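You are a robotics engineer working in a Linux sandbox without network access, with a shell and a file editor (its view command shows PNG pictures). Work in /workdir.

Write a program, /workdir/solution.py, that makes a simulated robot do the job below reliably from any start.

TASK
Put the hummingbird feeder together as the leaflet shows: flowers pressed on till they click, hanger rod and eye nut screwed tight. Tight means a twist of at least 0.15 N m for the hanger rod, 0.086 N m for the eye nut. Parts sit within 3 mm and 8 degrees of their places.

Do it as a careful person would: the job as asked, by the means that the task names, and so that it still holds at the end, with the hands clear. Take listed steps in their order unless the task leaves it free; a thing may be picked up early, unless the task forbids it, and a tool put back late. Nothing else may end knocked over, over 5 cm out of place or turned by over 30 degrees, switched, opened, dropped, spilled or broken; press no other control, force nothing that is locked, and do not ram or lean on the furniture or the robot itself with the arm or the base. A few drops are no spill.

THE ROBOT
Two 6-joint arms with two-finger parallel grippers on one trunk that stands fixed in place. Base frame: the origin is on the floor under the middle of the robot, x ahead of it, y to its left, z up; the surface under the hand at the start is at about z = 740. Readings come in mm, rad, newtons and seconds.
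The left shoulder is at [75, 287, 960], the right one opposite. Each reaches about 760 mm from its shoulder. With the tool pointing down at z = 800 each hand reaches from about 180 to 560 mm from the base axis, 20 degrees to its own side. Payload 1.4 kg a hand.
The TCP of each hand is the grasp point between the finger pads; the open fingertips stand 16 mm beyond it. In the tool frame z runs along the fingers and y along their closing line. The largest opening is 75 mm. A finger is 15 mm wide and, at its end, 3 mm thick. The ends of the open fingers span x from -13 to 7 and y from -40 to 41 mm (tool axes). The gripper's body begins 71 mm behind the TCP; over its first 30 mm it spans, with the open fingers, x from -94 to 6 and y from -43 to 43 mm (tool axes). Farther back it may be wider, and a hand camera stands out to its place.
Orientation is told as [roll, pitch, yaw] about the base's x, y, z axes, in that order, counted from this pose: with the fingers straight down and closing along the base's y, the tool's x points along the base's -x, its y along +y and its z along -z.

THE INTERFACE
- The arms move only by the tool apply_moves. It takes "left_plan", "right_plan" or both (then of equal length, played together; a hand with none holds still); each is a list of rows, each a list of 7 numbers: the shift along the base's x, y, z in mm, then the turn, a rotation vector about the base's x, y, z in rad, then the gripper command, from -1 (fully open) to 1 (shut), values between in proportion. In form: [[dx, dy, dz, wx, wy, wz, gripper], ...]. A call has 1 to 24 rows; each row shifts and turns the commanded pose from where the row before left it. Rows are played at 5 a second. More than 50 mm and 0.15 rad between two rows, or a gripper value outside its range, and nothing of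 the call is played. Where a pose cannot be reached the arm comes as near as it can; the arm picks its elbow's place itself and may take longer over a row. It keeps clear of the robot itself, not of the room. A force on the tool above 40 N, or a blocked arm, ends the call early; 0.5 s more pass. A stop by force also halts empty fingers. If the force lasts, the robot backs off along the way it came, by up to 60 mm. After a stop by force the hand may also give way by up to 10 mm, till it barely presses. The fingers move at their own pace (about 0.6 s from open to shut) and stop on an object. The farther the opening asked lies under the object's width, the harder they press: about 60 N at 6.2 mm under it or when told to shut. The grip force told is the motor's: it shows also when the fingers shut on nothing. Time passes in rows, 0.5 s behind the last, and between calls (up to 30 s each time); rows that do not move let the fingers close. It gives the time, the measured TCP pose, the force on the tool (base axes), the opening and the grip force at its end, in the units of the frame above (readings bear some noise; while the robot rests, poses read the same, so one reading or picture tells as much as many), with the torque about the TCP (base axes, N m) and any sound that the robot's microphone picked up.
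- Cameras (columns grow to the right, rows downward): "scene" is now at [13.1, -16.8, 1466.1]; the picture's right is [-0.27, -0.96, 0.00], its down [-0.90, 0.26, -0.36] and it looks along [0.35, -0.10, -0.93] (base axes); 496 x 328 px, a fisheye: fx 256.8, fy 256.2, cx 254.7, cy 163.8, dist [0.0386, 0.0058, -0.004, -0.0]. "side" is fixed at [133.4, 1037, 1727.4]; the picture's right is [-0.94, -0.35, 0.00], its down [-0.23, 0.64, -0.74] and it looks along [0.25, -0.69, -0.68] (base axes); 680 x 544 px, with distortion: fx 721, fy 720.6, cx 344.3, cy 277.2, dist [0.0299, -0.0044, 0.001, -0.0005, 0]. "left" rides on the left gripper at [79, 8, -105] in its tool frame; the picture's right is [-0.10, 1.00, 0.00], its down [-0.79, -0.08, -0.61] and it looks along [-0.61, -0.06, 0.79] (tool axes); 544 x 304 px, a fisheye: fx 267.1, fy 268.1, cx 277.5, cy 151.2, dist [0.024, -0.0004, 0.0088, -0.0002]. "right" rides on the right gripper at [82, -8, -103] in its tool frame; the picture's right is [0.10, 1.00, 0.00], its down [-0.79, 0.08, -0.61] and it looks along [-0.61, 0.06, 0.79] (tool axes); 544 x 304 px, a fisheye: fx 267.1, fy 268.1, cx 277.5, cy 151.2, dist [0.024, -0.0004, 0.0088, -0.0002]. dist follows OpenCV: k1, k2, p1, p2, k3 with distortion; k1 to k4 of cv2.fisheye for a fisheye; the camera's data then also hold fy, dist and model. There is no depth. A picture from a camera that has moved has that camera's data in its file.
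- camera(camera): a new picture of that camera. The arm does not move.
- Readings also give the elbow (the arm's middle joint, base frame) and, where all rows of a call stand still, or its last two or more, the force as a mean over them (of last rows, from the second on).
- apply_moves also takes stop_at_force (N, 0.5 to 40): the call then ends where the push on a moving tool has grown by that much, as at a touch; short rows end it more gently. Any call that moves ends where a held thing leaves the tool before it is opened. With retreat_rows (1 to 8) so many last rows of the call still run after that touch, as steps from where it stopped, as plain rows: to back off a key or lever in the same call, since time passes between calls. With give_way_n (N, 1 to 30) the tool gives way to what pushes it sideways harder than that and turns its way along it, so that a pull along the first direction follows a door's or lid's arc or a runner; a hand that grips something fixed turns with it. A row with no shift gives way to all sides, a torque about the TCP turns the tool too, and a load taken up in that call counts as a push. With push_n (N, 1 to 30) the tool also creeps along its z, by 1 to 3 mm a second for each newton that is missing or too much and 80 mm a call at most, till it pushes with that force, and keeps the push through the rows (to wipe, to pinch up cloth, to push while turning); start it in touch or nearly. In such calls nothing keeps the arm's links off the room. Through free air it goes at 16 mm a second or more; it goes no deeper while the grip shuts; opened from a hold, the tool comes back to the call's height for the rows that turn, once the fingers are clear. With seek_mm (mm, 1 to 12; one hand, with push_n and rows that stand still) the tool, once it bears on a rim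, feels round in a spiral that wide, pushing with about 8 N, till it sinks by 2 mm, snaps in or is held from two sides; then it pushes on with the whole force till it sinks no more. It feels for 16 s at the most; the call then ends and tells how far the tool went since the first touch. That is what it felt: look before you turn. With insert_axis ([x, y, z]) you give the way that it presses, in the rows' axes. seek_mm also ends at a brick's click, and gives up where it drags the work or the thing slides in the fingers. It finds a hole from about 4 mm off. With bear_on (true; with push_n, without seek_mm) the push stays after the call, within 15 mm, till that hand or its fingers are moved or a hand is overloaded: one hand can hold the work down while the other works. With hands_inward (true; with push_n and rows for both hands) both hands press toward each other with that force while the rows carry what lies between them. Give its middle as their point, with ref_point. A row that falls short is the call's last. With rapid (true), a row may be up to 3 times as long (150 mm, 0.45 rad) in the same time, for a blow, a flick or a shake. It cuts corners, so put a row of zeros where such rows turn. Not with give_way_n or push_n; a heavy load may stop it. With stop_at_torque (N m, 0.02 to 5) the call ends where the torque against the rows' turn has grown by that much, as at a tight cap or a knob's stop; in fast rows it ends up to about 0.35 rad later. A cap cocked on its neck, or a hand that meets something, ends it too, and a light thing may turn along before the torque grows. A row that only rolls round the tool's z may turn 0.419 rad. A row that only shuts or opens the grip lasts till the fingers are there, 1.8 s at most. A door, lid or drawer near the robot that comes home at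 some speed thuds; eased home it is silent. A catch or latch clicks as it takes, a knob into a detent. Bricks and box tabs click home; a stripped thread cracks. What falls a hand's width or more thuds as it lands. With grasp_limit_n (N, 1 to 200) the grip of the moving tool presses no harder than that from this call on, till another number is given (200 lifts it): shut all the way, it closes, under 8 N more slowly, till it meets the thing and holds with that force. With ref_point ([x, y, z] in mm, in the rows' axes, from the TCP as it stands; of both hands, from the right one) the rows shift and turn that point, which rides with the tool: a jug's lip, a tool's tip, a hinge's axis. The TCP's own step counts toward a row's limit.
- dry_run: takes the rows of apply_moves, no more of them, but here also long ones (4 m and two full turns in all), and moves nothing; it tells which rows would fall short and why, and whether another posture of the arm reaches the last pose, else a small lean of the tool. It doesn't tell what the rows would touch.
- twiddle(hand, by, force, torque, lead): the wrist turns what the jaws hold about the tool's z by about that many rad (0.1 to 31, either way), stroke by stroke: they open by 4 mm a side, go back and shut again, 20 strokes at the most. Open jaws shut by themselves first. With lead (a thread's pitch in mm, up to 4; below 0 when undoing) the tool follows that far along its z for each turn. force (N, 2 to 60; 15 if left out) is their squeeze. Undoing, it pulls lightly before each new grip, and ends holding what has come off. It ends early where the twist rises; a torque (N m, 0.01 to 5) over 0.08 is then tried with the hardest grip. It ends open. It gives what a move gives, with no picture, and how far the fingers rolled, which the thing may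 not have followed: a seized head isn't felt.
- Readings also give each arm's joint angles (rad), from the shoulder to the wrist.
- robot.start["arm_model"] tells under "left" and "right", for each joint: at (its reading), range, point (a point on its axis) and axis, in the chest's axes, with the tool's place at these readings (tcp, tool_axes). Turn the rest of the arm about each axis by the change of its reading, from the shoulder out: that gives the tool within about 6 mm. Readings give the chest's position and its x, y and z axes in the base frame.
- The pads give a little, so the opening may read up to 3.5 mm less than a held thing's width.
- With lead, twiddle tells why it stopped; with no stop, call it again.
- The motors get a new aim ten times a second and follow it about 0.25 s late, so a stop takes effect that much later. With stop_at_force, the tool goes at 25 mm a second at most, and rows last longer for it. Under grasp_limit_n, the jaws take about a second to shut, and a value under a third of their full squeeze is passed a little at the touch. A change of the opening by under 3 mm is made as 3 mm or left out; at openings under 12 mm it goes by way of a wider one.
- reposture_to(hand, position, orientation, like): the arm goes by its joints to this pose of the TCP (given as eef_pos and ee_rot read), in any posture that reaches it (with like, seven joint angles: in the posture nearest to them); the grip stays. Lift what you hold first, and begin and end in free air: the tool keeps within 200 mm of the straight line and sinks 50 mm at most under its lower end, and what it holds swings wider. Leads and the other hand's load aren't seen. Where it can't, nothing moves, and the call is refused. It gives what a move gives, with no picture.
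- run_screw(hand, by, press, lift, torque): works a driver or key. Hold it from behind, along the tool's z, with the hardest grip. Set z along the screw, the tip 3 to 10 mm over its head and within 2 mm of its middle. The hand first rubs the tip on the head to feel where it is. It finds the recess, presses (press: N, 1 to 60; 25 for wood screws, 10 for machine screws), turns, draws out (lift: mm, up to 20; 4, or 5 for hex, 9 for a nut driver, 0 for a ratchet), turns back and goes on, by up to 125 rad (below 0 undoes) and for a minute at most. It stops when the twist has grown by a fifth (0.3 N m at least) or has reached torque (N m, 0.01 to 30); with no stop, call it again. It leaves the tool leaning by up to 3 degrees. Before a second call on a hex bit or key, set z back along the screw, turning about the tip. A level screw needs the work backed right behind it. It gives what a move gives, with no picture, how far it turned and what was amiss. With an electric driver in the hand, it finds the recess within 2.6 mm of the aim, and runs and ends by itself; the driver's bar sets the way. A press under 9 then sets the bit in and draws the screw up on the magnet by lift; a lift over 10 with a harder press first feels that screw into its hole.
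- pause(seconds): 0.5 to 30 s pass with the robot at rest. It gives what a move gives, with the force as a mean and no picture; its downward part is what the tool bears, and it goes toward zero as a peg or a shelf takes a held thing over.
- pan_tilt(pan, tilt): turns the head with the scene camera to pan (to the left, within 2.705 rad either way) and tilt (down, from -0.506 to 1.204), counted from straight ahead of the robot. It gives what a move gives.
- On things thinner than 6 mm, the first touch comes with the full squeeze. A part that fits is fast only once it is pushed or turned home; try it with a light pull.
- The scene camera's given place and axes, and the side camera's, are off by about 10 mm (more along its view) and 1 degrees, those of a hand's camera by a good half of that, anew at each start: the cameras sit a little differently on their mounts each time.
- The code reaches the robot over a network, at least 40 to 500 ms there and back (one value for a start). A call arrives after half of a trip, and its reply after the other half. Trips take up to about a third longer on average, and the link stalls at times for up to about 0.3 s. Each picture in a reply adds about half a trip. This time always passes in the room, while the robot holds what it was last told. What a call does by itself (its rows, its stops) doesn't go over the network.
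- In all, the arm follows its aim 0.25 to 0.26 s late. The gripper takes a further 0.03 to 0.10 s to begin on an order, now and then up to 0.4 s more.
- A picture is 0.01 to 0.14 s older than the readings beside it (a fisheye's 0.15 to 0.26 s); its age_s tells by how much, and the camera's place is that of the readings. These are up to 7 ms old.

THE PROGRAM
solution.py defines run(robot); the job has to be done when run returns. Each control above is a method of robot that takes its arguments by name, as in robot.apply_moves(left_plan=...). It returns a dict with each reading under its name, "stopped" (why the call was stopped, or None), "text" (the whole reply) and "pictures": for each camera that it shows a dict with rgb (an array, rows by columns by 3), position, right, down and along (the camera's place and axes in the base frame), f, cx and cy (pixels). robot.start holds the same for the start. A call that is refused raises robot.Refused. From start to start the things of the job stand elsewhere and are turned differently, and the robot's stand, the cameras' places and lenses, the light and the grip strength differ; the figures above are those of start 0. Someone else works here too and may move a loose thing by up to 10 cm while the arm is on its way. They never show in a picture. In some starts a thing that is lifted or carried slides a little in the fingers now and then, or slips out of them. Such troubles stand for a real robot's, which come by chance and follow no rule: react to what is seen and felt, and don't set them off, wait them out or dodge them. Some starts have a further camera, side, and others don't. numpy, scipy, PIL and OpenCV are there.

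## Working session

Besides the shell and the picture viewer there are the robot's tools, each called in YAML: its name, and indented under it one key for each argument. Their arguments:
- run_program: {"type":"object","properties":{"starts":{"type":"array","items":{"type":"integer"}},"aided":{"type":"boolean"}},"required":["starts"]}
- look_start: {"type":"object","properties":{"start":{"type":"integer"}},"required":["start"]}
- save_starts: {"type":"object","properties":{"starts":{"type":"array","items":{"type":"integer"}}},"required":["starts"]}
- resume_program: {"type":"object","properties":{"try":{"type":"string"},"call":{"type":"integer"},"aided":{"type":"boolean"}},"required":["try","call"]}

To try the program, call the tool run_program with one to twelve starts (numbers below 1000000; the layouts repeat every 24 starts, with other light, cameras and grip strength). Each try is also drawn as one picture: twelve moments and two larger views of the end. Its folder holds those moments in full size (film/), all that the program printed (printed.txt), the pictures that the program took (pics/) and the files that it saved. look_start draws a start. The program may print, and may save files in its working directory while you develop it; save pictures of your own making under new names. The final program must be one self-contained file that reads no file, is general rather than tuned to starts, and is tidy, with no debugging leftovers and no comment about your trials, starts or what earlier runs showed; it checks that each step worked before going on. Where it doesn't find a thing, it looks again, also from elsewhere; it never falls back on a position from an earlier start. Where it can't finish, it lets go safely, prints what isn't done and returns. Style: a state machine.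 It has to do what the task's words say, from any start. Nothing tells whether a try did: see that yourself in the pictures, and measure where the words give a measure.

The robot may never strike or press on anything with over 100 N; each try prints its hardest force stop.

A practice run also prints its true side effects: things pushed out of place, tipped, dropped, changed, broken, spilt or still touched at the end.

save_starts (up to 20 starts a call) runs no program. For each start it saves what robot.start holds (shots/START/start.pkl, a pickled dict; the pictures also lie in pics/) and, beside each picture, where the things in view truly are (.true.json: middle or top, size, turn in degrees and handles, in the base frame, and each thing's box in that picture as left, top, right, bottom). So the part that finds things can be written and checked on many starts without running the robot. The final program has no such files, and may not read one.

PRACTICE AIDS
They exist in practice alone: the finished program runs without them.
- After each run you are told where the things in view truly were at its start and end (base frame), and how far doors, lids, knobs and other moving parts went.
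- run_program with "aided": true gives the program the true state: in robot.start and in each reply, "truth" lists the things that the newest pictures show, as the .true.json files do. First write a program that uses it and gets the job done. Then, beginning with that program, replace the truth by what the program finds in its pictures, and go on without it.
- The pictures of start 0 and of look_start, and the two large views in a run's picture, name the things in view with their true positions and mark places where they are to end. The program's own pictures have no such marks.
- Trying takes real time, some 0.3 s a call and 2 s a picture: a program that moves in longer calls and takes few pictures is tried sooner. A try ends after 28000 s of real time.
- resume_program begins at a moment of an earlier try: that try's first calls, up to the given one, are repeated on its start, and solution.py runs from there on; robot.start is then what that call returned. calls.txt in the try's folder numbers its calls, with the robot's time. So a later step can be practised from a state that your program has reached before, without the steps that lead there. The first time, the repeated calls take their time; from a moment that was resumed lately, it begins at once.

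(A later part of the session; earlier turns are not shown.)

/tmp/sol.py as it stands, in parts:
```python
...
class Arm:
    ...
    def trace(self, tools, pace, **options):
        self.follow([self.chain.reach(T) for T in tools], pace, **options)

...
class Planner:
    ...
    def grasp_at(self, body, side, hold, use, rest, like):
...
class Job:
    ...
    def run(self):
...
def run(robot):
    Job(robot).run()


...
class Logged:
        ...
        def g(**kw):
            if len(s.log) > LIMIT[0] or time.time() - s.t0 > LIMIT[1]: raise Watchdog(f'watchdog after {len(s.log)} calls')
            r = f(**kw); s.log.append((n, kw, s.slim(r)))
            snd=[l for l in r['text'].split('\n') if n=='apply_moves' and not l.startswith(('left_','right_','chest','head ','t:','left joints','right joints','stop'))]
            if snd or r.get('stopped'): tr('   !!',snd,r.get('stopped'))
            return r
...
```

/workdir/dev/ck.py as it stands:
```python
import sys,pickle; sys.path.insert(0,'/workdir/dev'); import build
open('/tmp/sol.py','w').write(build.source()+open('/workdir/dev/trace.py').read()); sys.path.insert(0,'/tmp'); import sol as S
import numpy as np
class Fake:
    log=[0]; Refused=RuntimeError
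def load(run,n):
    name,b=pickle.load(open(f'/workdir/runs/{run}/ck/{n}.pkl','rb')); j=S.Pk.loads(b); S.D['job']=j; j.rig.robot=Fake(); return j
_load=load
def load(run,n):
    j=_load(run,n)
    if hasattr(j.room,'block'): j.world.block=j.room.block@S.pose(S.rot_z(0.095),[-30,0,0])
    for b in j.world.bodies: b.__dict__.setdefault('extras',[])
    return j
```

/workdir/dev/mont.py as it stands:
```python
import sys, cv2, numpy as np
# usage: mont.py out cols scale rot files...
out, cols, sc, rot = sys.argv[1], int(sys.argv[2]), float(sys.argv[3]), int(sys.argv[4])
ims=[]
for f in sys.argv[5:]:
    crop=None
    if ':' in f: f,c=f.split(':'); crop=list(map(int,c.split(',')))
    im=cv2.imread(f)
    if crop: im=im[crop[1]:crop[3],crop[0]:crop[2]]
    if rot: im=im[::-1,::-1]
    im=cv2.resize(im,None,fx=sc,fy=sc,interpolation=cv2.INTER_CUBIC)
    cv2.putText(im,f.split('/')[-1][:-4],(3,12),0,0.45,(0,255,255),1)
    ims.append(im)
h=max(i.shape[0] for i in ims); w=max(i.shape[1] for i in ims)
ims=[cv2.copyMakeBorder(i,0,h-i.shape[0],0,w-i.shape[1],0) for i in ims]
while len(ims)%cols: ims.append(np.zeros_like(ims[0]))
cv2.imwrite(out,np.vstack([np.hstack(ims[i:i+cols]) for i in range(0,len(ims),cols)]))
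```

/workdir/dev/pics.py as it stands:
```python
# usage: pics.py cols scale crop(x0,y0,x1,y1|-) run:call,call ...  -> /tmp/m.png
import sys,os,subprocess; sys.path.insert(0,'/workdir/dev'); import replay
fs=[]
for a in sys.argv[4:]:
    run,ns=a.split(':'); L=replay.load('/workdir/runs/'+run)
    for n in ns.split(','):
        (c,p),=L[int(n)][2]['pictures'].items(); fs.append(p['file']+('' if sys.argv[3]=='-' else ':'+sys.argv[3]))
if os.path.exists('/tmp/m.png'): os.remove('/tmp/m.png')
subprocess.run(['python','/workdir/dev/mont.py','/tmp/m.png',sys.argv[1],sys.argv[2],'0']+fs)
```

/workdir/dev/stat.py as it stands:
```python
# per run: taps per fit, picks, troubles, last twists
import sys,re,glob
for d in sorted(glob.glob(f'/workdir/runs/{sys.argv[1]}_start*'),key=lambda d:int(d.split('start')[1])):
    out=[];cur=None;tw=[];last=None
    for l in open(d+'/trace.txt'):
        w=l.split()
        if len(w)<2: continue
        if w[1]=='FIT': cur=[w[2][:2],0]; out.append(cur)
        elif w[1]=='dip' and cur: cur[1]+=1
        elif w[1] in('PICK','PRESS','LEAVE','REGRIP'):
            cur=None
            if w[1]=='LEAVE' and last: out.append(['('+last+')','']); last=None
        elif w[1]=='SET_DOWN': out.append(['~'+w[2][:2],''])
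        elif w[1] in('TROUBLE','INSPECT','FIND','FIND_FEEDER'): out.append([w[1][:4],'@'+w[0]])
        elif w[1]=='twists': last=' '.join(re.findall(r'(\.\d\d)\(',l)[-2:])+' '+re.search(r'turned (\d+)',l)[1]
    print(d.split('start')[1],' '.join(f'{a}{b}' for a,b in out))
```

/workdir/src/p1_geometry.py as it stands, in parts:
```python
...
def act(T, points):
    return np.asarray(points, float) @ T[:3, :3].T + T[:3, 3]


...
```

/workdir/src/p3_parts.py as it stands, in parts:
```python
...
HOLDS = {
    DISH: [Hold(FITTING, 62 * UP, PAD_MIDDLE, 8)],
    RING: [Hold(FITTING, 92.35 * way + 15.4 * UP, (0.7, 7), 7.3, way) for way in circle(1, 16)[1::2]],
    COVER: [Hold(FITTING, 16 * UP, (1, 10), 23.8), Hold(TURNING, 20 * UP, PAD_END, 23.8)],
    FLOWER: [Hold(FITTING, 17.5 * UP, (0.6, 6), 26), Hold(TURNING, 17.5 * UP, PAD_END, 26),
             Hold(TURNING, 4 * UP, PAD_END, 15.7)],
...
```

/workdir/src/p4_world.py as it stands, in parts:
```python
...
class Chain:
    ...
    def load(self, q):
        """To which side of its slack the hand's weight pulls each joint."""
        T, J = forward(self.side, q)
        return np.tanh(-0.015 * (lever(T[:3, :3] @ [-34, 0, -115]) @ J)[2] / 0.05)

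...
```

```bash
cd /workdir && cp -r src bak/src_033 && python dev/stat.py 033; cat > dev/tight.py <<'E'
import sys,re,glob,numpy as np
for d in sorted(glob.glob(f'/workdir/runs/{sys.argv[1]}_start*'),key=lambda d:int(d.split('start')[1])):
    cur=[];out=[]
    for l in open(d+'/trace.txt'):
        w=l.split()
        if len(w)>1 and w[1]=='twists': cur+= [(float(a),float(b)) for a,b in re.findall(r'(-?\d\.\d\d)\((-?\d+)\)',l)]
        if len(w)>1 and w[1]=='LEAVE' and cur:
            c=np.array(cur); k=np.argmax(c[:,0]>0.16); run=c[4:k-1,0]
            out.append(f"{w[2]} run {np.median(run):.2f} max {run.max():.2f} | "+' '.join(f'{a:.2f}({b:.0f})' for a,b in c[k:][-6:])+f' n={len(c)-k}'); cur=[]
    print(d.split('start')[1],*out,sep='\n   ')
E
python dev/tight.py 033
```

```text
240 ~di ri1 co1 fl1 fl1 fl1 fl1 INSP@248 ~fl fl1 ~ro ro1 (.34 .37 39) gu1 mo1 ~nu ~nu nu1 (.23 .23 38)
242 ~co ~di ri1 co1 fl1 fl1 fl1 ~fl fl1 fl1 ~ro ro1 (.35 .34 38) gu1 mo1 ~nu nu1 (.24 .31 38)
244 ~di ri1 co1 fl1 fl1 ~fl fl1 ~fl fl1 fl1 ro1 (.36 .32 39) gu1 mo1 ~nu ~nu nu1 (.19 .25 38)
245 ~fl ~di ri1 co1 fl1 fl1 fl1 fl1 fl1 INSP@280 ~ro ro1 (.31 .32 38) gu1 ~mo mo1 ~nu ~nu nu1 (.19 .22 38)
246 ~co ~di ri1 co1 fl1 fl1 fl1 ~fl fl1 fl1 ~ro ro1 (.34 .35 39) gu1 mo1 ~nu ~nu nu1 (.22 .23 38)
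247 ~di ri1 co1 fl1 ~fl fl1 fl1 fl1 fl1 INSP@306 ~ro ro1 (.29 .29 39) ~gu gu1 mo1 ~nu nu1 (.22 .22 38)
248 ri1 ~co co1 fl1 fl1 ~fl fl1 ~fl fl1 fl1 ~ro ro1 (.29 .34 39) gu1 mo1 ~nu ~nu nu1 (.22 .23 38)
252 ~fl ~di ri1 co1 fl1 fl1 ~fl fl1 fl1 fl1 ~ro ro1 (.30 .33 38) gu1 ~mo mo1 ~nu nu1 (.32 .30 39)
253 ~di TROU@50 ~di ri1 co1 fl1 ~fl fl1 fl1 fl1 ~fl fl1 ~ro ro1 (.32 .33 39) gu1 mo1 ~nu ~nu nu1 (.22 .22 38)
255 ~di ri1 INSP@79 ~co co1 ~fl fl1 fl1 fl1 fl1 fl1 INSP@334 ~ro ro1 (.27 .30 39) gu1 mo1 ~nu nu1 (.24 .28 38)
257 ~di ri1 co1 fl1 INSP@141 ~fl fl1 ~fl fl1 fl1 fl1 INSP@321 ~ro ro1 (.29 .34 38) gu1 mo1 ~nu ~nu nu1 (.22 .21 38)
263 ~di ri1 co1 fl1 fl1 fl1 ~fl fl1 ~fl fl1 INSP@298 ~ro ro1 (.33 .31 38) gu1 mo1 ~nu nu1 (.28 .24 38)
240
   rod run 0.07 max 0.11 | 0.25(8) 0.15(17) 0.24(17) 0.34(17) 0.37(17) n=5
   nut run 0.06 max 0.10 | 0.23(8) 0.23(9) n=2
242
   rod run 0.07 max 0.11 | 0.18(8) 0.35(17) 0.34(18) n=3
   nut run 0.06 max 0.10 | 0.24(8) 0.31(11) n=2
244
   rod run 0.07 max 0.10 | 0.20(9) 0.13(18) 0.36(17) 0.32(17) n=4
   nut run 0.06 max 0.10 | 0.23(8) 0.19(10) 0.25(12) n=3
245
   rod run 0.07 max 0.11 | 0.24(9) 0.31(17) 0.32(17) n=3
   nut run 0.06 max 0.11 | 0.22(8) 0.19(10) 0.22(12) n=3
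246
   rod run 0.07 max 0.11 | 0.21(8) 0.25(18) 0.34(19) 0.35(18) n=4
   nut run 0.06 max 0.11 | 0.22(8) 0.23(10) n=2
247
   rod run 0.06 max 0.10 | 0.18(8) 0.20(18) 0.10(17) 0.29(18) 0.29(18) n=5
   nut run 0.05 max 0.09 | 0.22(8) 0.22(10) n=2
248
   rod run 0.06 max 0.13 | 0.23(9) 0.25(17) 0.18(18) 0.08(19) 0.29(18) 0.34(18) n=6
   nut run 0.04 max 0.09 | 0.22(10) 0.23(11) n=2
252
   rod run 0.05 max 0.11 | 0.19(7) 0.30(17) 0.33(17) n=3
   nut run 0.04 max 0.09 | 0.20(8) 0.20(11) 0.18(13) 0.18(15) 0.32(16) 0.30(15) n=6
253
   rod run 0.07 max 0.11 | 0.21(8) 0.26(19) 0.32(18) 0.33(18) n=4
   nut run 0.06 max 0.11 | 0.22(8) 0.22(11) n=2
255
   rod run 0.05 max 0.10 | 0.30(18) 0.26(18) 0.18(18) 0.01(18) 0.27(16) 0.30(18) n=7
   nut run 0.05 max 0.09 | 0.24(10) 0.28(10) n=2
257
   rod run 0.06 max 0.11 | 0.19(9) 0.29(16) 0.34(16) n=3
   nut run 0.05 max 0.12 | 0.22(8) 0.21(10) n=2
263
   rod run 0.06 max 0.13 | 0.19(8) 0.33(17) 0.31(18) n=3
   nut run 0.05 max 0.10 | 0.19(6) 0.28(11) 0.24(9) n=3
```

View /workdir/runs/033_start253/film.png

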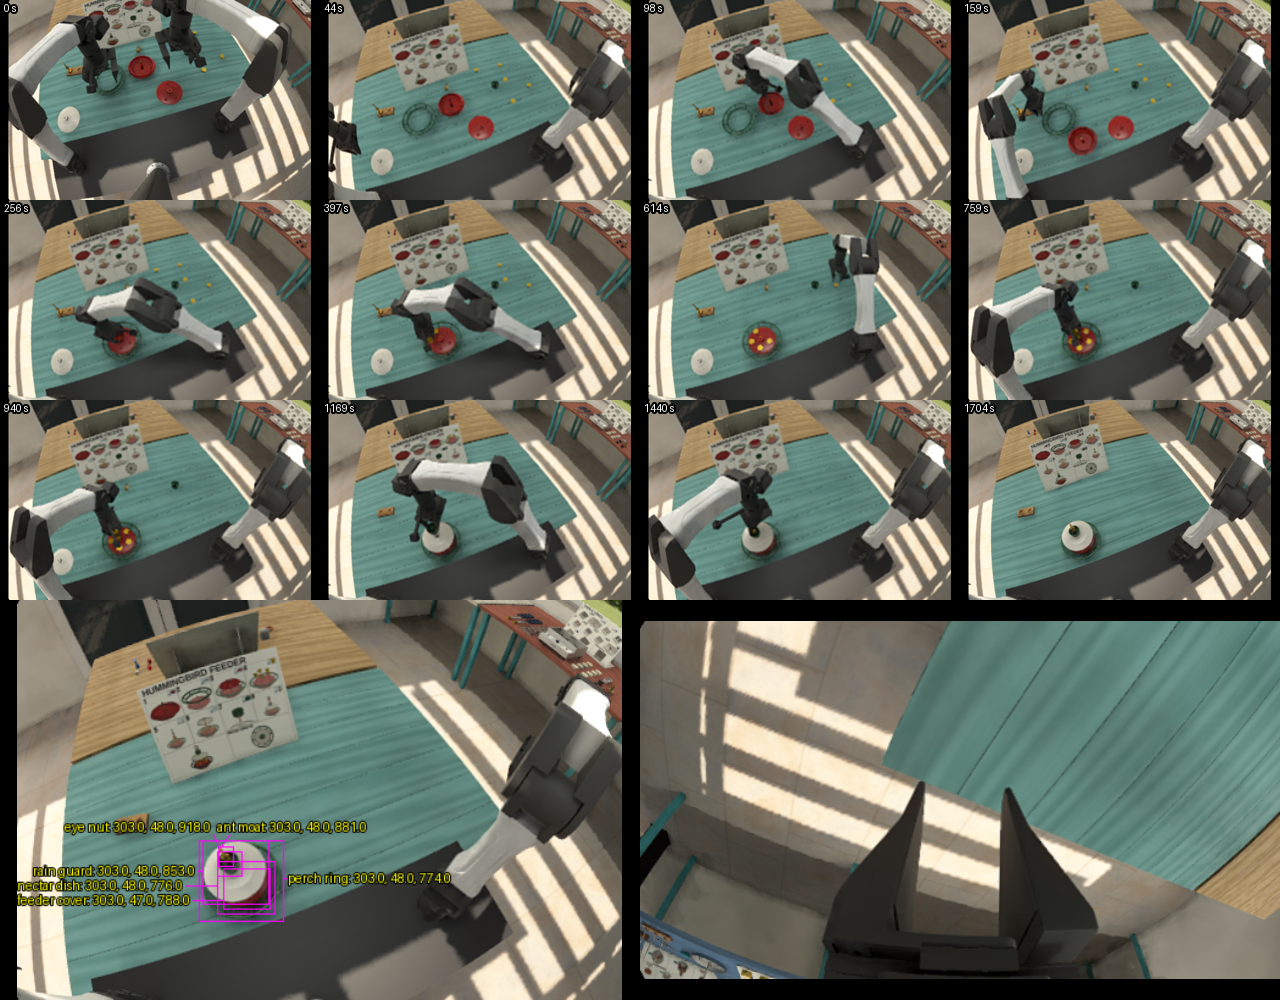

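run_program:
  starts: [265,267,273,274,275,278,280,282,283,284,285,286]

```text
start 265: the program ran to its end; ended at 1671 s after 796 calls; force stops 0; side effects: none; picture: runs/034_start265/film.png
truly, at the start (base frame, mm): nectar dish middle [487.0, 57.0, 776.0], turned -96.0 degrees; perch ring middle [435.0, 281.0, 750.0], turned -110.0 degrees; feeder cover middle [301.0, 2.0, 752.0], turned 68.0 degrees; rain guard middle [389.0, 542.0, 757.0], turned 70.0 degrees; ant moat middle [665.0, 32.0, 752.0], turned 4.0 degrees; feeding flower middle [686.0, -98.0, 749.0], turned -149.0 degrees; feeding flower middle [563.0, -468.0, 749.0], turned -2.0 degrees; feeding flower middle [406.0, -196.0, 749.0], turned 28.0 degrees; feeding flower middle [568.0, -247.0, 749.0], turned 92.0 degrees; feeding flower middle [482.0, -131.0, 749.0], turned -115.0 degrees; hanger rod middle [606.0, 478.0, 797.0], turned -87.0 degrees; eye nut middle [652.0, 269.0, 748.0], turned 70.0 degrees; drilled block middle [607.0, 448.0, 746.0], turned -87.0 degrees
truly, at the end (base frame, mm): nectar dish middle [307.0, -10.0, 776.0], turned 160.0 degrees; perch ring middle [308.0, -9.0, 774.0], turned 139.0 degrees; feeder cover middle [307.0, -10.0, 788.0], turned -10.0 degrees; rain guard middle [307.0, -9.0, 853.0], turned -140.0 degrees; ant moat middle [307.0, -10.0, 881.0], turned 9.0 degrees; feeding flower middle [287.0, 30.0, 794.0], turned -161.0 degrees; feeding flower middle [263.0, -16.0, 794.0], turned -65.0 degrees; feeding flower middle [299.0, -53.0, 794.0], turned 1.0 degrees; feeding flower middle [338.0, 21.0, 794.0], turned 145.0 degrees; feeding flower middle [346.0, -30.0, 794.0], turned 145.0 degrees; hanger rod middle [307.0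, -10.0, 852.0], turned -132.0 degrees; eye nut middle [307.0, -10.0, 918.0], turned -165.0 degrees
The feeder is put together.
real 2201s cpu 45s

start 267: the program ran to its end; ended at 886 s after 413 calls; force stops 0; side effects: none; picture: runs/034_start267/film.png
truly, at the start (base frame, mm): nectar dish middle [435.0, -14.0, 776.0], turned 147.0 degrees; perch ring middle [457.0, 215.0, 750.0], turned -90.0 degrees; feeder cover middle [483.0, -263.0, 752.0], turned -159.0 degrees; rain guard middle [411.0, 457.0, 757.0], turned 66.0 degrees; ant moat middle [660.0, -163.0, 752.0], turned -50.0 degrees; feeding flower middle [366.0, -414.0, 749.0], turned 44.0 degrees; feeding flower middle [659.0, -296.0, 749.0], turned 67.0 degrees; feeding flower middle [678.0, -49.0, 749.0], turned 177.0 degrees; feeding flower middle [568.0, -398.0, 749.0], turned -103.0 degrees; feeding flower middle [304.0, -238.0, 749.0], turned 169.0 degrees; hanger rod middle [652.0, 367.0, 797.0], turned -60.0 degrees; eye nut middle [646.0, 53.0, 748.0], turned -70.0 degrees
truly, at the end (base frame, mm): nectar dish middle [297.0, -1.0, 776.0], turned 154.0 degrees; perch ring middle [298.0, -1.0, 774.0], turned -110.0 degrees; feeder cover middle [297.0, -2.0, 788.0], turned -114.0 degrees; rain guard middle [411.0, 457.0, 757.0], turned 66.0 degrees; ant moat middle [660.0, -163.0, 752.0], turned -50.0 degrees; feeding flower middle [257.0, 16.0, 794.0], turned 134.0 degrees; feeding flower middle [268.0, -35.0, 794.0], turned 136.0 degrees; feeding flower middle [301.0, 42.0, 794.0], turned 154.0 degrees; feeding flower middle [319.0, -40.0, 794.0], turned 40.0 degrees; feeding flower middle [340.0, 7.0, 794.0], turned -105.0 degrees; hanger rod middle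 [545.0, 287.0, 750.0], turned -135.0 degrees; eye nut middle [646.0, 53.0, 748.0], turned -70.0 degrees
Trouble: stopped in row 6 (left hand): the held thing left the tool; the commanded pose is now the measured one.
Trouble: no hand can get at the hanger rod.
Trouble: no hand can get at the hanger rod.
Trouble: no hand can get at the hanger rod.
Trouble: no hand can get at the hanger rod.
Trouble: no hand can get at the hanger rod.
Trouble: no hand can get at the hanger rod.
Trouble: no hand can get at the hanger rod.
Trouble: no hand can get at the hanger rod.
Trouble: no hand can get at the hanger rod.
Not done: hanger rod, rain guard, ant moat, eye nut.
real 899s cpu 43s

start 273: the program ran to its end; ended at 1796 s after 887 calls; force stops 0; side effects: none; picture: runs/034_start273/film.png
truly, at the start (base frame, mm): nectar dish middle [539.0, 44.0, 776.0], turned -92.0 degrees; perch ring middle [518.0, 237.0, 750.0], turned -89.0 degrees; feeder cover middle [495.0, -142.0, 752.0], turned -99.0 degrees; rain guard middle [431.0, 480.0, 757.0], turned -36.0 degrees; ant moat middle [338.0, -287.0, 752.0], turned -31.0 degrees; feeding flower middle [292.0, -187.0, 749.0], turned 75.0 degrees; feeding flower middle [336.0, 6.0, 749.0], turned -144.0 degrees; feeding flower middle [660.0, -72.0, 749.0], turned -110.0 degrees; feeding flower middle [655.0, -258.0, 749.0], turned -50.0 degrees; feeding flower middle [477.0, -315.0, 749.0], turned 160.0 degrees; hanger rod middle [698.0, 384.0, 797.0], turned -79.0 degrees; eye nut middle [750.0, 310.0, 748.0], turned 155.0 degrees
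truly, at the end (base frame, mm): nectar dish middle [307.0, 10.0, 776.0], turned -173.0 degrees; perch ring middle [307.0, 10.0, 774.0], turned 179.0 degrees; feeder cover middle [306.0, 9.0, 788.0], turned -119.0 degrees; rain guard middle [307.0, 10.0, 853.0], turned 153.0 degrees; ant moat middle [307.0, 10.0, 881.0], turned -40.0 degrees; feeding flower middle [350.0, 15.0, 794.0], turned -33.0 degrees; feeding flower middle [315.0, 53.0, 794.0], turned 158.0 degrees; feeding flower middle [274.0, -21.0, 794.0], turned -174.0 degrees; feeding flower middle [325.0, -30.0, 794.0], turned -28.0 degrees; feeding flower middle [268.0, 31.0, 794.0], turned -160.0 degrees; hanger rod middle [307.0, 10.0, 852.0], turned -81.0 degrees; eye nut middle [307.0, 10.0, 918.0], turned 173.0 degrees
Trouble: the eye nut is not to be seen where it should be.
Trouble: the eye nut is not to be seen where it should be.
Trouble: the eye nut is not to be seen where it should be.
The feeder is put together.
real 2253s cpu 53s

start 274: the program ran to its end; ended at 1596 s after 777 calls; force stops 0; side effects: none; picture: runs/034_start274/film.png
truly, at the start (base frame, mm): nectar dish middle [420.0, 99.0, 776.0], turned -9.0 degrees; perch ring middle [534.0, 304.0, 750.0], turned -94.0 degrees; feeder cover middle [411.0, -78.0, 752.0], turned 95.0 degrees; rain guard middle [387.0, 523.0, 757.0], turned 171.0 degrees; ant moat middle [641.0, 72.0, 752.0], turned -92.0 degrees; feeding flower middle [503.0, -217.0, 749.0], turned -39.0 degrees; feeding flower middle [569.0, -84.0, 749.0], turned -160.0 degrees; feeding flower middle [479.0, -399.0, 749.0], turned -120.0 degrees; feeding flower middle [355.0, -205.0, 749.0], turned -8.0 degrees; feeding flower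 middle [518.0, -273.0, 749.0], turned -40.0 degrees; hanger rod middle [764.0, 404.0, 797.0], turned -97.0 degrees; eye nut middle [583.0, 468.0, 748.0], turned 122.0 degrees
truly, at the end (base frame, mm): nectar dish middle [296.0, 94.0, 776.0], turned -107.0 degrees; perch ring middle [296.0, 95.0, 774.0], turned 137.0 degrees; feeder cover middle [296.0, 94.0, 788.0], turned 6.0 degrees; rain guard middle [296.0, 94.0, 853.0], turned 54.0 degrees; ant moat middle [296.0, 94.0, 881.0], turned -146.0 degrees; feeding flower middle [318.0, 132.0, 794.0], turned -76.0 degrees; feeding flower middle [339.0, 85.0, 794.0], turned 84.0 degrees; feeding flower middle [256.0, 76.0, 794.0], turned -171.0 degrees; feeding flower middle [301.0, 50.0, 794.0], turned -22.0 degrees; feeding flower middle [266.0, 127.0, 794.0], turned -60.0 degrees; hanger rod middle [296.0, 94.0, 852.0], turned -128.0 degrees; eye nut middle [296.0, 94.0, 918.0], turned -163.0 degrees
The feeder is put together.
real 2151s cpu 42s

start 275: the program ran to its end; ended at 1839 s after 841 calls; force stops 0; side effects: none; picture: runs/034_start275/film.png
truly, at the start (base frame, mm): nectar dish middle [404.0, -135.0, 776.0], turned 170.0 degrees; perch ring middle [560.0, 105.0, 750.0], turned -90.0 degrees; feeder cover middle [611.0, -91.0, 752.0], turned -72.0 degrees; rain guard middle [382.0, 325.0, 757.0], turned 122.0 degrees; ant moat middle [423.0, -544.0, 752.0], turned 86.0 degrees; feeding flower middle [553.0, -396.0, 749.0], turned -141.0 degrees; feeding flower middle [432.0, -294.0, 749.0], turned -26.0 degrees; feeding flower middle [705.0, -264.0, 749.0], turned -45.0 degrees; feeding flower middle [498.0, -433.0, 749.0], turned -35.0 degrees; feeding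 flower middle [598.0, -295.0, 749.0], turned 102.0 degrees; hanger rod middle [691.0, 295.0, 797.0], turned -88.0 degrees; eye nut middle [759.0, 246.0, 748.0], turned -162.0 degrees
truly, at the end (base frame, mm): nectar dish middle [302.0, 10.0, 776.0], turned 101.0 degrees; perch ring middle [303.0, 11.0, 774.0], turned 64.0 degrees; feeder cover middle [302.0, 11.0, 788.0], turned -135.0 degrees; rain guard middle [303.0, 11.0, 853.0], turned -53.0 degrees; ant moat middle [303.0, 10.0, 881.0], turned 89.0 degrees; feeding flower middle [322.0, 50.0, 794.0], turned 105.0 degrees; feeding flower middle [309.0, -33.0, 794.0], turned -21.0 degrees; feeding flower middle [263.0, -9.0, 794.0], turned -111.0 degrees; feeding flower middle [271.0, 42.0, 794.0], turned -165.0 degrees; feeding flower middle [346.0, 4.0, 794.0], turned 14.0 degrees; hanger rod middle [302.0, 10.0, 852.0], turned -147.0 degrees; eye nut middle [302.0, 10.0, 918.0], turned -63.0 degrees
The feeder is put together.
real 2321s cpu 46s

start 278: the program ran to its end; ended at 1729 s after 808 calls; force stops 0; side effects: none; picture: runs/034_start278/film.png
truly, at the start (base frame, mm): nectar dish middle [515.0, 120.0, 776.0], turned -89.0 degrees; perch ring middle [510.0, 305.0, 750.0], turned -90.0 degrees; feeder cover middle [344.0, -108.0, 752.0], turned 96.0 degrees; rain guard middle [378.0, 557.0, 757.0], turned 80.0 degrees; ant moat middle [567.0, -304.0, 752.0], turned 177.0 degrees; feeding flower middle [387.0, 110.0, 749.0], turned 122.0 degrees; feeding flower middle [575.0, -218.0, 749.0], turned 166.0 degrees; feeding flower middle [385.0, -220.0, 749.0], turned 18.0 degrees; feeding flower middle [635.0, -131.0, 749.0], turned 149.0 degrees; feeding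 flower middle [633.0, -60.0, 749.0], turned 173.0 degrees; hanger rod middle [634.0, 509.0, 797.0], turned -106.0 degrees; eye nut middle [326.0, 280.0, 748.0], turned 5.0 degrees; drilled block middle [625.0, 480.0, 746.0], turned -106.0 degrees
truly, at the end (base frame, mm): nectar dish middle [300.0, 77.0, 776.0], turned -180.0 degrees; perch ring middle [300.0, 78.0, 774.0], turned 174.0 degrees; feeder cover middle [299.0, 78.0, 788.0], turned 29.0 degrees; rain guard middle [300.0, 78.0, 853.0], turned -43.0 degrees; ant moat middle [300.0, 77.0, 881.0], turned -159.0 degrees; feeding flower middle [343.0, 86.0, 794.0], turned 65.0 degrees; feeding flower middle [269.0, 46.0, 794.0], turned 22.0 degrees; feeding flower middle [320.0, 39.0, 794.0], turned 41.0 degrees; feeding flower middle [260.0, 97.0, 794.0], turned 96.0 degrees; feeding flower middle [305.0, 121.0, 794.0], turned 143.0 degrees; hanger rod middle [300.0, 77.0, 852.0], turned -103.0 degrees; eye nut middle [300.0, 77.0, 918.0], turned 16.0 degrees
Trouble: stopped in row 8 (left hand): the held thing left the tool; the commanded pose is now the measured one.
The feeder is put together.
real 2234s cpu 45s

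start 280: the program ran to its end; ended at 1593 s after 775 calls; force stops 0; side effects: none; picture: runs/034_start280/film.png
truly, at the start (base frame, mm): nectar dish middle [589.0, 186.0, 776.0], turned -1.0 degrees; perch ring middle [367.0, 303.0, 750.0], turned 72.0 degrees; feeder cover middle [324.0, -290.0, 752.0], turned -93.0 degrees; rain guard middle [465.0, 568.0, 757.0], turned 91.0 degrees; ant moat middle [415.0, -129.0, 752.0], turned 63.0 degrees; feeding flower middle [568.0, -180.0, 749.0], turned -4.0 degrees; feeding flower middle [442.0, 23.0, 749.0], turned -43.0 degrees; feeding flower middle [589.0, -43.0, 749.0], turned -40.0 degrees; feeding flower middle [436.0, -283.0, 749.0], turned -141.0 degrees; feeding flower middle [500.0, -246.0, 749.0], turned 77.0 degrees; hanger rod middle [645.0, 362.0, 797.0], turned -59.0 degrees; eye nut middle [721.0, 505.0, 748.0], turned -160.0 degrees
truly, at the end (base frame, mm): nectar dish middle [302.0, 95.0, 776.0], turned -113.0 degrees; perch ring middle [301.0, 96.0, 774.0], turned -44.0 degrees; feeder cover middle [302.0, 95.0, 788.0], turned -122.0 degrees; rain guard middle [302.0, 95.0, 853.0], turned 24.0 degrees; ant moat middle [302.0, 94.0, 881.0], turned 165.0 degrees; feeding flower middle [265.0, 118.0, 794.0], turned -114.0 degrees; feeding flower middle [346.0, 98.0, 794.0], turned -93.0 degrees; feeding flower middle [313.0, 138.0, 794.0], turned -79.0 degrees; feeding flower middle [319.0, 54.0, 794.0], turned -116.0 degrees; feeding flower middle [269.0, 67.0, 794.0], turned 34.0 degrees; hanger rod middle [302.0, 95.0, 852.0], turned -92.0 degrees; eye nut middle [302.0, 95.0, 918.0], turned -175.0 degrees
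The feeder is put together.
real 2129s cpu 42s

start 282: the program ran to its end; ended at 1849 s after 884 calls; force stops 0; side effects: none; picture: runs/034_start282/film.png
truly, at the start (base frame, mm): nectar dish middle [503.0, 57.0, 776.0], turned -86.0 degrees; perch ring middle [414.0, 283.0, 750.0], turned 166.0 degrees; feeder cover middle [418.0, -119.0, 752.0], turned -73.0 degrees; rain guard middle [597.0, 529.0, 757.0], turned -97.0 degrees; ant moat middle [773.0, -252.0, 752.0], turned 119.0 degrees; feeding flower middle [699.0, -391.0, 749.0], turned 147.0 degrees; feeding flower middle [415.0, -284.0, 749.0], turned -19.0 degrees; feeding flower middle [588.0, -128.0, 749.0], turned -132.0 degrees; feeding flower middle [528.0, -280.0, 749.0], turned 175.0 degrees; feeding flower middle [559.0, -362.0, 749.0], turned 91.0 degrees; hanger rod middle [697.0, 402.0, 797.0], turned -92.0 degrees; eye nut middle [579.0, 246.0, 748.0], turned 45.0 degrees; feeder leaflet middle [739.0, 55.0, 873.0], turned -90.0 degrees
truly, at the end (base frame, mm): nectar dish middle [300.0, 41.0, 776.0], turned -178.0 degrees; perch ring middle [301.0, 41.0, 774.0], turned 55.0 degrees; feeder cover middle [299.0, 41.0, 788.0], turned -145.0 degrees; rain guard middle [300.0, 42.0, 853.0], turned 145.0 degrees; ant moat middle [300.0, 42.0, 881.0], turned 69.0 degrees; feeding flower middle [257.0, 28.0, 794.0], turned 83.0 degrees; feeding flower middle [341.0, 27.0, 794.0], turned -107.0 degrees; feeding flower middle [299.0, -3.0, 794.0], turned -155.0 degrees; feeding flower middle [326.0, 77.0, 794.0], turned 137.0 degrees; feeding flower middle [274.0, 77.0, 794.0], turned 142.0 degrees; hanger rod middle [300.0, 41.0, 852.0], turned -143.0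 degrees; eye nut middle [300.0, 41.0, 918.0], turned 179.0 degrees
Trouble: the feeder is not to be seen where it should be.
The feeder is put together.
real 2328s cpu 48s

start 283: the program ran to its end; ended at 1516 s after 784 calls; force stops 0; side effects: none; picture: runs/034_start283/film.png
truly, at the start (base frame, mm): nectar dish middle [418.0, -261.0, 776.0], turned -134.0 degrees; perch ring middle [543.0, -103.0, 750.0], turned -133.0 degrees; feeder cover middle [288.0, -362.0, 752.0], turned 51.0 degrees; rain guard middle [617.0, 110.0, 757.0], turned -50.0 degrees; ant moat middle [144.0, -607.0, 752.0], turned -116.0 degrees; feeding flower middle [224.0, -464.0, 749.0], turned -130.0 degrees; feeding flower middle [433.0, -420.0, 749.0], turned 116.0 degrees; feeding flower middle [244.0, -518.0, 749.0], turned 129.0 degrees; feeding flower middle [59.0, -636.0, 749.0], turned -28.0 degrees; feeding flower middle [427.0, -672.0, 749.0], turned -170.0 degrees; hanger rod middle [772.0, -153.0, 797.0], turned -118.0 degrees; eye nut middle [567.0, -324.0, 748.0], turned -126.0 degrees; feeder leaflet middle [734.0, -436.0, 873.0], turned -135.0 degrees
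truly, at the end (base frame, mm): nectar dish middle [343.0, 13.0, 776.0], turned -149.0 degrees; perch ring middle [343.0, 12.0, 774.0], turned 164.0 degrees; feeder cover middle [343.0, 13.0, 788.0], turned 59.0 degrees; rain guard middle [343.0, 14.0, 853.0], turned 176.0 degrees; ant moat middle [343.0, 13.0, 881.0], turned 56.0 degrees; feeding flower middle [376.0, 42.0, 794.0], turned 86.0 degrees; feeding flower middle [380.0, -9.0, 794.0], turned 117.0 degrees; feeding flower middle [333.0, -29.0, 794.0], turned 129.0 degrees; hanger rod middle [343.0, 13.0, 852.0], turned -34.0 degrees; eye nut middle [343.0, 13.0, 918.0], turned 127.0 degrees
The feeder is put together.
real 2086s cpu 39s

start 284: the program ran to its end; ended at 1862 s after 786 calls; force stops 0; side effects: none; picture: runs/034_start284/film.png
truly, at the start (base frame, mm): nectar dish middle [573.0, -4.0, 776.0], turned -105.0 degrees; perch ring middle [504.0, 201.0, 750.0], turned -88.0 degrees; feeder cover middle [495.0, -199.0, 752.0], turned -101.0 degrees; rain guard middle [495.0, 417.0, 757.0], turned 25.0 degrees; ant moat middle [513.0, -379.0, 752.0], turned 130.0 degrees; feeding flower middle [646.0, -153.0, 749.0], turned -64.0 degrees; feeding flower middle [306.0, -225.0, 749.0], turned -68.0 degrees; feeding flower middle [530.0, -453.0, 749.0], turned 119.0 degrees; feeding flower middle [622.0, -430.0, 749.0], turned 165.0 degrees; feeding flower middle [346.0, 13.0, 749.0], turned 88.0 degrees; hanger rod middle [644.0, 415.0, 797.0], turned -84.0 degrees; eye nut middle [321.0, 150.0, 748.0], turned 19.0 degrees
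truly, at the end (base frame, mm): nectar dish middle [308.0, -9.0, 776.0], turned -159.0 degrees; perch ring middle [309.0, -9.0, 774.0], turned 170.0 degrees; feeder cover middle [307.0, -9.0, 788.0], turned -140.0 degrees; rain guard middle [308.0, -8.0, 853.0], turned -153.0 degrees; ant moat middle [308.0, -9.0, 881.0], turned 152.0 degrees; feeding flower middle [279.0, 25.0, 794.0], turned -95.0 degrees; feeding flower middle [350.0, -19.0, 794.0], turned 179.0 degrees; feeding flower middle [267.0, -25.0, 794.0], turned 21.0 degrees; feeding flower middle [310.0, -52.0, 794.0], turned -174.0 degrees; feeding flower middle [331.0, 29.0, 794.0], turned 4.0 degrees; hanger rod middle [308.0, -9.0, 852.0], turned -116.0 degrees; eye nut middle [308.0, -9.0, 918.0], turned 4.0 degrees
The feeder is put together.
real 2345s cpu 44s

start 285: the program ran to its end; ended at 1581 s after 811 calls; force stops 0; side effects: none; picture: runs/034_start285/film.png
truly, at the start (base frame, mm): nectar dish middle [470.0, 111.0, 776.0], turned -94.0 degrees; perch ring middle [388.0, 344.0, 750.0], turned -93.0 degrees; feeder cover middle [246.0, 12.0, 752.0], turned -3.0 degrees; rain guard middle [470.0, 558.0, 757.0], turned 116.0 degrees; ant moat middle [402.0, -395.0, 752.0], turned 26.0 degrees; feeding flower middle [762.0, -144.0, 749.0], turned -28.0 degrees; feeding flower middle [352.0, -6.0, 749.0], turned 51.0 degrees; feeding flower middle [603.0, -199.0, 749.0], turned -27.0 degrees; feeding flower middle [528.0, -249.0, 749.0], turned -161.0 degrees; feeding flower middle [498.0, -144.0, 749.0], turned -64.0 degrees; hanger rod middle [638.0, 499.0, 797.0], turned -54.0 degrees; eye nut middle [646.0, 324.0, 748.0], turned -134.0 degrees
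truly, at the end (base frame, mm): nectar dish middle [307.0, -2.0, 776.0], turned 160.0 degrees; perch ring middle [308.0, -2.0, 774.0], turned 142.0 degrees; feeder cover middle [306.0, -2.0, 788.0], turned -89.0 degrees; rain guard middle [307.0, -1.0, 853.0], turned -159.0 degrees; ant moat middle [306.0, -2.0, 881.0], turned 89.0 degrees; feeding flower middle [262.0, -3.0, 794.0], turned -131.0 degrees; feeding flower middle [293.0, -44.0, 794.0], turned -21.0 degrees; feeding flower middle [292.0, 40.0, 794.0], turned -31.0 degrees; feeding flower middle [341.0, 25.0, 794.0], turned 173.0 degrees; feeding flower middle [342.0, -27.0, 794.0], turned -33.0 degrees; hanger rod middle [307.0, -2.0, 852.0], turned -105.0 degrees; eye nut middle [307.0, -2.0, 918.0], turned 107.0 degrees
The feeder is put together.
real 2113s cpu 44s

start 286: the program ran to its end; ended at 1519 s after 756 calls; force stops 0; side effects: none; picture: runs/034_start286/film.png
truly, at the start (base frame, mm): nectar dish middle [481.0, -128.0, 776.0], turned -176.0 degrees; perch ring middle [481.0, 185.0, 750.0], turned -82.0 degrees; feeder cover middle [502.0, -504.0, 752.0], turned -163.0 degrees; rain guard middle [561.0, 421.0, 757.0], turned -156.0 degrees; ant moat middle [419.0, -346.0, 752.0], turned -45.0 degrees; feeding flower middle [351.0, -158.0, 749.0], turned -23.0 degrees; feeding flower middle [559.0, -260.0, 749.0], turned 162.0 degrees; feeding flower middle [597.0, -113.0, 749.0], turned 37.0 degrees; feeding flower middle [247.0, -368.0, 749.0], turned 73.0 degrees; feeding flower middle [548.0, -324.0, 749.0], turned 105.0 degrees; hanger rod middle [680.0, 212.0, 797.0], turned -93.0 degrees; eye nut middle [457.0, 21.0, 748.0], turned 137.0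 degrees
truly, at the end (base frame, mm): nectar dish middle [293.0, 83.0, 776.0], turned 147.0 degrees; perch ring middle [293.0, 84.0, 774.0], turned -169.0 degrees; feeder cover middle [292.0, 83.0, 788.0], turned -104.0 degrees; rain guard middle [293.0, 84.0, 853.0], turned -175.0 degrees; ant moat middle [293.0, 84.0, 881.0], turned -113.0 degrees; feeding flower middle [289.0, 127.0, 794.0], turned -47.0 degrees; feeding flower middle [268.0, 46.0, 794.0], turned -157.0 degrees; feeding flower middle [249.0, 94.0, 794.0], turned 48.0 degrees; feeding flower middle [320.0, 49.0, 794.0], turned -180.0 degrees; feeding flower middle [333.0, 99.0, 794.0], turned 102.0 degrees; hanger rod middle [293.0, 83.0, 852.0], turned -106.0 degrees; eye nut middle [293.0, 83.0, 918.0], turned -169.0 degrees
Trouble: the flower can't be fitted as it is held.
The feeder is put together.
real 2058s cpu 43s
```

```bash
cd /workdir; python dev/stat.py 034; awk '$1>=360' runs/034_start267/trace.txt | cut -c1-170 | head -50; ls runs/034_start267/ck | sort -n | tail -14 | tr '\n' ' '
```

```text
265 ~co ~di ri1 co1 fl1 fl1 fl1 INSP@213 ~fl fl1 ~fl fl1 ~ro ro1 (.32 .33 39) gu1 ~mo mo1 ~nu ~nu nu1 (.22 .30 38)
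267 ~di ri1 co1 fl1 INSP@139 ~fl fl1 fl1 ~fl fl1 fl1 ~ro ro0 TROU@372 TROU@376 INSP@379 TROU@381 TROU@384 INSP@387 TROU@389 TROU@392 INSP@395 TROU@397 TROU@400 INSP@403 TROU@405 TROU@408
273 ~fl ~di ri1 co1 fl1 fl1 fl1 ~fl fl1 ~fl fl1 INSP@360 ~ro ro1 (.21 .34 38) gu1 mo1 INSP@625 INSP@644 TROU@648 FIND@651 TROU@658 TROU@663 FIND@666 ~nu ~nu nu1 (.13 .24 38)
274 ~di ri1 co1 fl1 ~fl fl1 fl1 fl1 fl1 INSP@297 ~ro ro1 (.28 .30 38) gu1 ~mo mo1 ~nu ~nu nu1 (.20 .24 38)
275 ~di ri1 ~co co1 fl1 ~fl fl1 fl1 fl1 ~fl fl1 INSP@331 ~ro ro1 (.28 .28 39) gu1 mo1 INSP@604 ~nu INSP@634 ~nu nu1 (.27 .23 38)
278 ~fl ~di ri1 co1 fl1 fl1 INSP@197 ~fl fl2 ~fl fl1 fl1 ~ro TROU@402 ro1 (.33 .34 38) gu1 mo1 ~nu ~nu nu1 (.23 .26 38)
280 ~di ri1 co1 fl1 ~fl fl1 fl1 fl1 fl1 ~ro ro1 (.29 .32 38) gu1 mo1 INSP@563 INSP@583 ~nu nu1 (.25 .25 38)
282 ~di ri0 TROU@68 ~ri FIND@80 ~di ri1 co1 ~fl fl1 fl1 fl1 fl1 ~fl fl1 INSP@381 ~ro ro1 (.34 .34 39) ~gu gu1 ~mo mo1 ~nu ~nu nu1 (.19 .28 38)
283 ~di ri1 co1 fl2 fl1 fl1 fl1 fl1 INSP@305 ~ro ro1 (.32 .35 38) ~gu gu1 INSP@548 FIND@550 mo1 ~nu nu1 (.24 .30 38)
284 ~fl ~di ri1 co1 fl1 fl1 ~fl fl1 fl1 ~fl fl1 ~ro ro1 (.10 .34 39) gu1 mo1 ~nu ~nu nu1 (.25 .23 38)
285 ~co ~fl ~di ri1 co1 fl1 fl1 fl1 ~fl fl1 INSP@301 INSP@317 ~fl fl1 INSP@372 ~ro ro1 (.26 .33 39) gu1 mo1 ~nu nu2 (.27 .26 38)
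286 ~di ri1 co1 fl1 ~fl fl0 TROU@180 ~fl fl1 fl1 fl1 fl1 INSP@314 ~ro ro1 (.32 .32 38) gu1 mo1 ~nu ~nu nu1 (.23 .22 38)
 360   look left 0.0s rod:0.78/133/1.0 +4   
 363   look left 0.0s rod:0.82/170/0.6 +4   
 365   look left 0.1s rod:0.79/207/1.1 +4   
 366   glide [ 0.8 -0.3  0.6]  [-0.6, -0.6, 1.3]
 367   look left 0.1s rod:0.81/238/0.8 +4   
 367   settled [ 0.5  0.1 -0.7 -3.4 -3.4  0.6] 
 368   fingers 0.0 18.6 34.3 
 369   glide [ 4.7 -0.   7. ]  [0.2, -0.2, -3.1]
 370   look left 0.1s rod:0.76/157/0.2 +4  inhand [-1.4 -0.4 50. ] [  11.3    6.2 -999.9] 
 370 FIT rod t=787 
 371    !! [] stopped in row 6 (left hand): the held thing left the tool; the commanded pose is now the measured one
 372 TROUBLE Trouble('stopped in row 6 (left hand): the held thing left the tool; the commanded pose is now the measured one')
 372 RECOVER rod t=792 
 374   fingers 33.7 34.0 0.1 
 375   glide [2.5 0.8 1.9]  [1.0, 0.3, -2.2]
 376   look left 0.6s  +4   
 376 TROUBLE Trouble('no hand can get at the hanger rod')
 376 RECOVER rod t=799 
 378   glide [ 2.1  0.2 -0.5]  [-7.1, 0.4, -1.6]
 379   look left 0.6s  +4   
 379 INSPECT rod t=805 
 381   look left 0.7s rod:0.19/202/1.0 +1   
 381 TROUBLE Trouble('no hand can get at the hanger rod')
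 381 RECOVER rod t=810 
 383   glide [ 1.9 -0.2 -0.8]  [-8.7, 1.5, -1.6]
 384   look left 0.7s  +1   
 384 TROUBLE Trouble('no hand can get at the hanger rod')
 384 RECOVER rod t=817 
 386   glide [ 0.5 -0.9  4. ]  [3.5, -0.2, 0.2]
 387   look left 0.6s  +2   
 387 INSPECT rod t=824 
 389   look left 0.9s rod:0.16/176/1.6 +1   
 389 TROUBLE Trouble('no hand can get at the hanger rod')
 389 RECOVER rod t=827 
 391   glide [2.5 0.  0.1]  [-8.4, 1.8, -2.0]
 392   look left 0.6s  +1   
 392 TROUBLE Trouble('no hand can get at the hanger rod')
 392 RECOVER rod t=835 
 394   glide [-4.5 -0.1 -1. ]  [-0.1, 0.1, -1.5]
 395   look left 0.5s  +3   
 395 INSPECT rod t=842 
 397   look left 0.8s rod:0.15/178/1.4 +1   
 397 TROUBLE Trouble('no hand can get at the hanger rod')
 397 RECOVER rod t=846 
 399   glide [ 2.3 -0.3  0.9]  [-6.6, 0.8, -1.3]
 400   look left 0.6s  +1   
 400 TROUBLE Trouble('no hand can get at the hanger rod')
 400 RECOVER rod t=854 
 402   glide [-0.8 -0.6  4.8]  [5.6, -1.0, 0.5]
 403   look left 0.8s  +3   
376.pkl 379.pkl 381.pkl 384.pkl 387.pkl 389.pkl 392.pkl 395.pkl 397.pkl 400.pkl 403.pkl 405.pkl 408.pkl 411.pkl 
```

```bash
cd /workdir && n=$(grep 'look left' runs/034_start267/trace.txt | tail -1 | awk '{print $1}'); python dev/pics.py 1 2 - 034_start267:$n
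```

```text
(no output)
```

View /tmp/m.png

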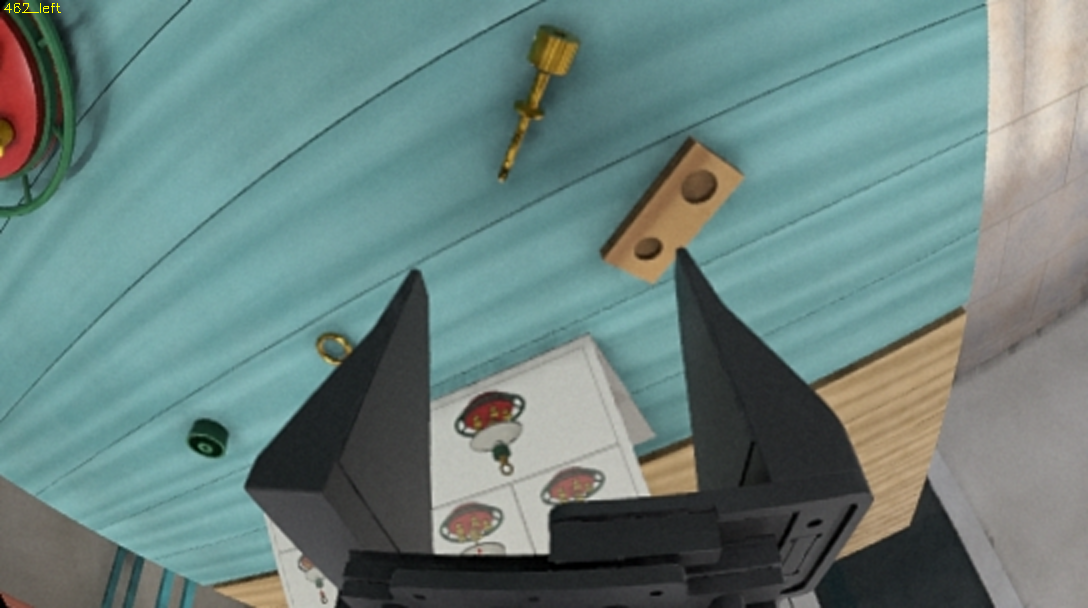

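```bash
cd /workdir && cat > /tmp/a.py <<'E'
import sys; sys.path.insert(0,'/workdir/dev')
from ovl import *
np.set_printoptions(precision=2,suppress=True,linewidth=200)
run='034_start267'
for n in (376,379,381,384,389):
    j=load(run,n); b=j.world.bodies[8]
    print(n,b.rest,b.sure,b.lost,S.act(b.T,b.kind.middle),b.T[:3,2],[[ (lambda g: g and (round(g.cost,1),g.side))(j.planner.grasp_at(b,'left',h,u,r,None)) for h in S.HOLDS[S.ROD]] for u,r in ((1,0),(0,1))])
print([S.act(b.T,h.point)[2]-740 for h in S.HOLDS[S.ROD]])
E
python /tmp/a.py; python dev/ovl.py /tmp/o.png 70 3 034_start267:376:8 034_start267:381:8 034_start267:384:8
```

```text
376 1 False False [547.58 281.57 749.74] [ 0.67 -0.74 -0.1 ] [[None, None, None], [None, None, None]]
379 1 False False [548.21 281.5  749.11] [ 0.67 -0.74 -0.11] [[None, None, None], [None, None, None]]
381 1 False False [549.54 281.66 749.74] [ 0.67 -0.74 -0.1 ] [[None, None, None], [None, None, None]]
384 1 False False [549.3  281.46 749.52] [ 0.67 -0.74 -0.1 ] [[None, None, None], [None, None, None]]
389 1 False False [549.83 282.68 749.29] [ 0.67 -0.73 -0.11] [[None, None, None], [None, None, None]]
[np.float64(9.476196119556334), np.float64(7.221763200564624), np.float64(6.3750278319292875)]
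```

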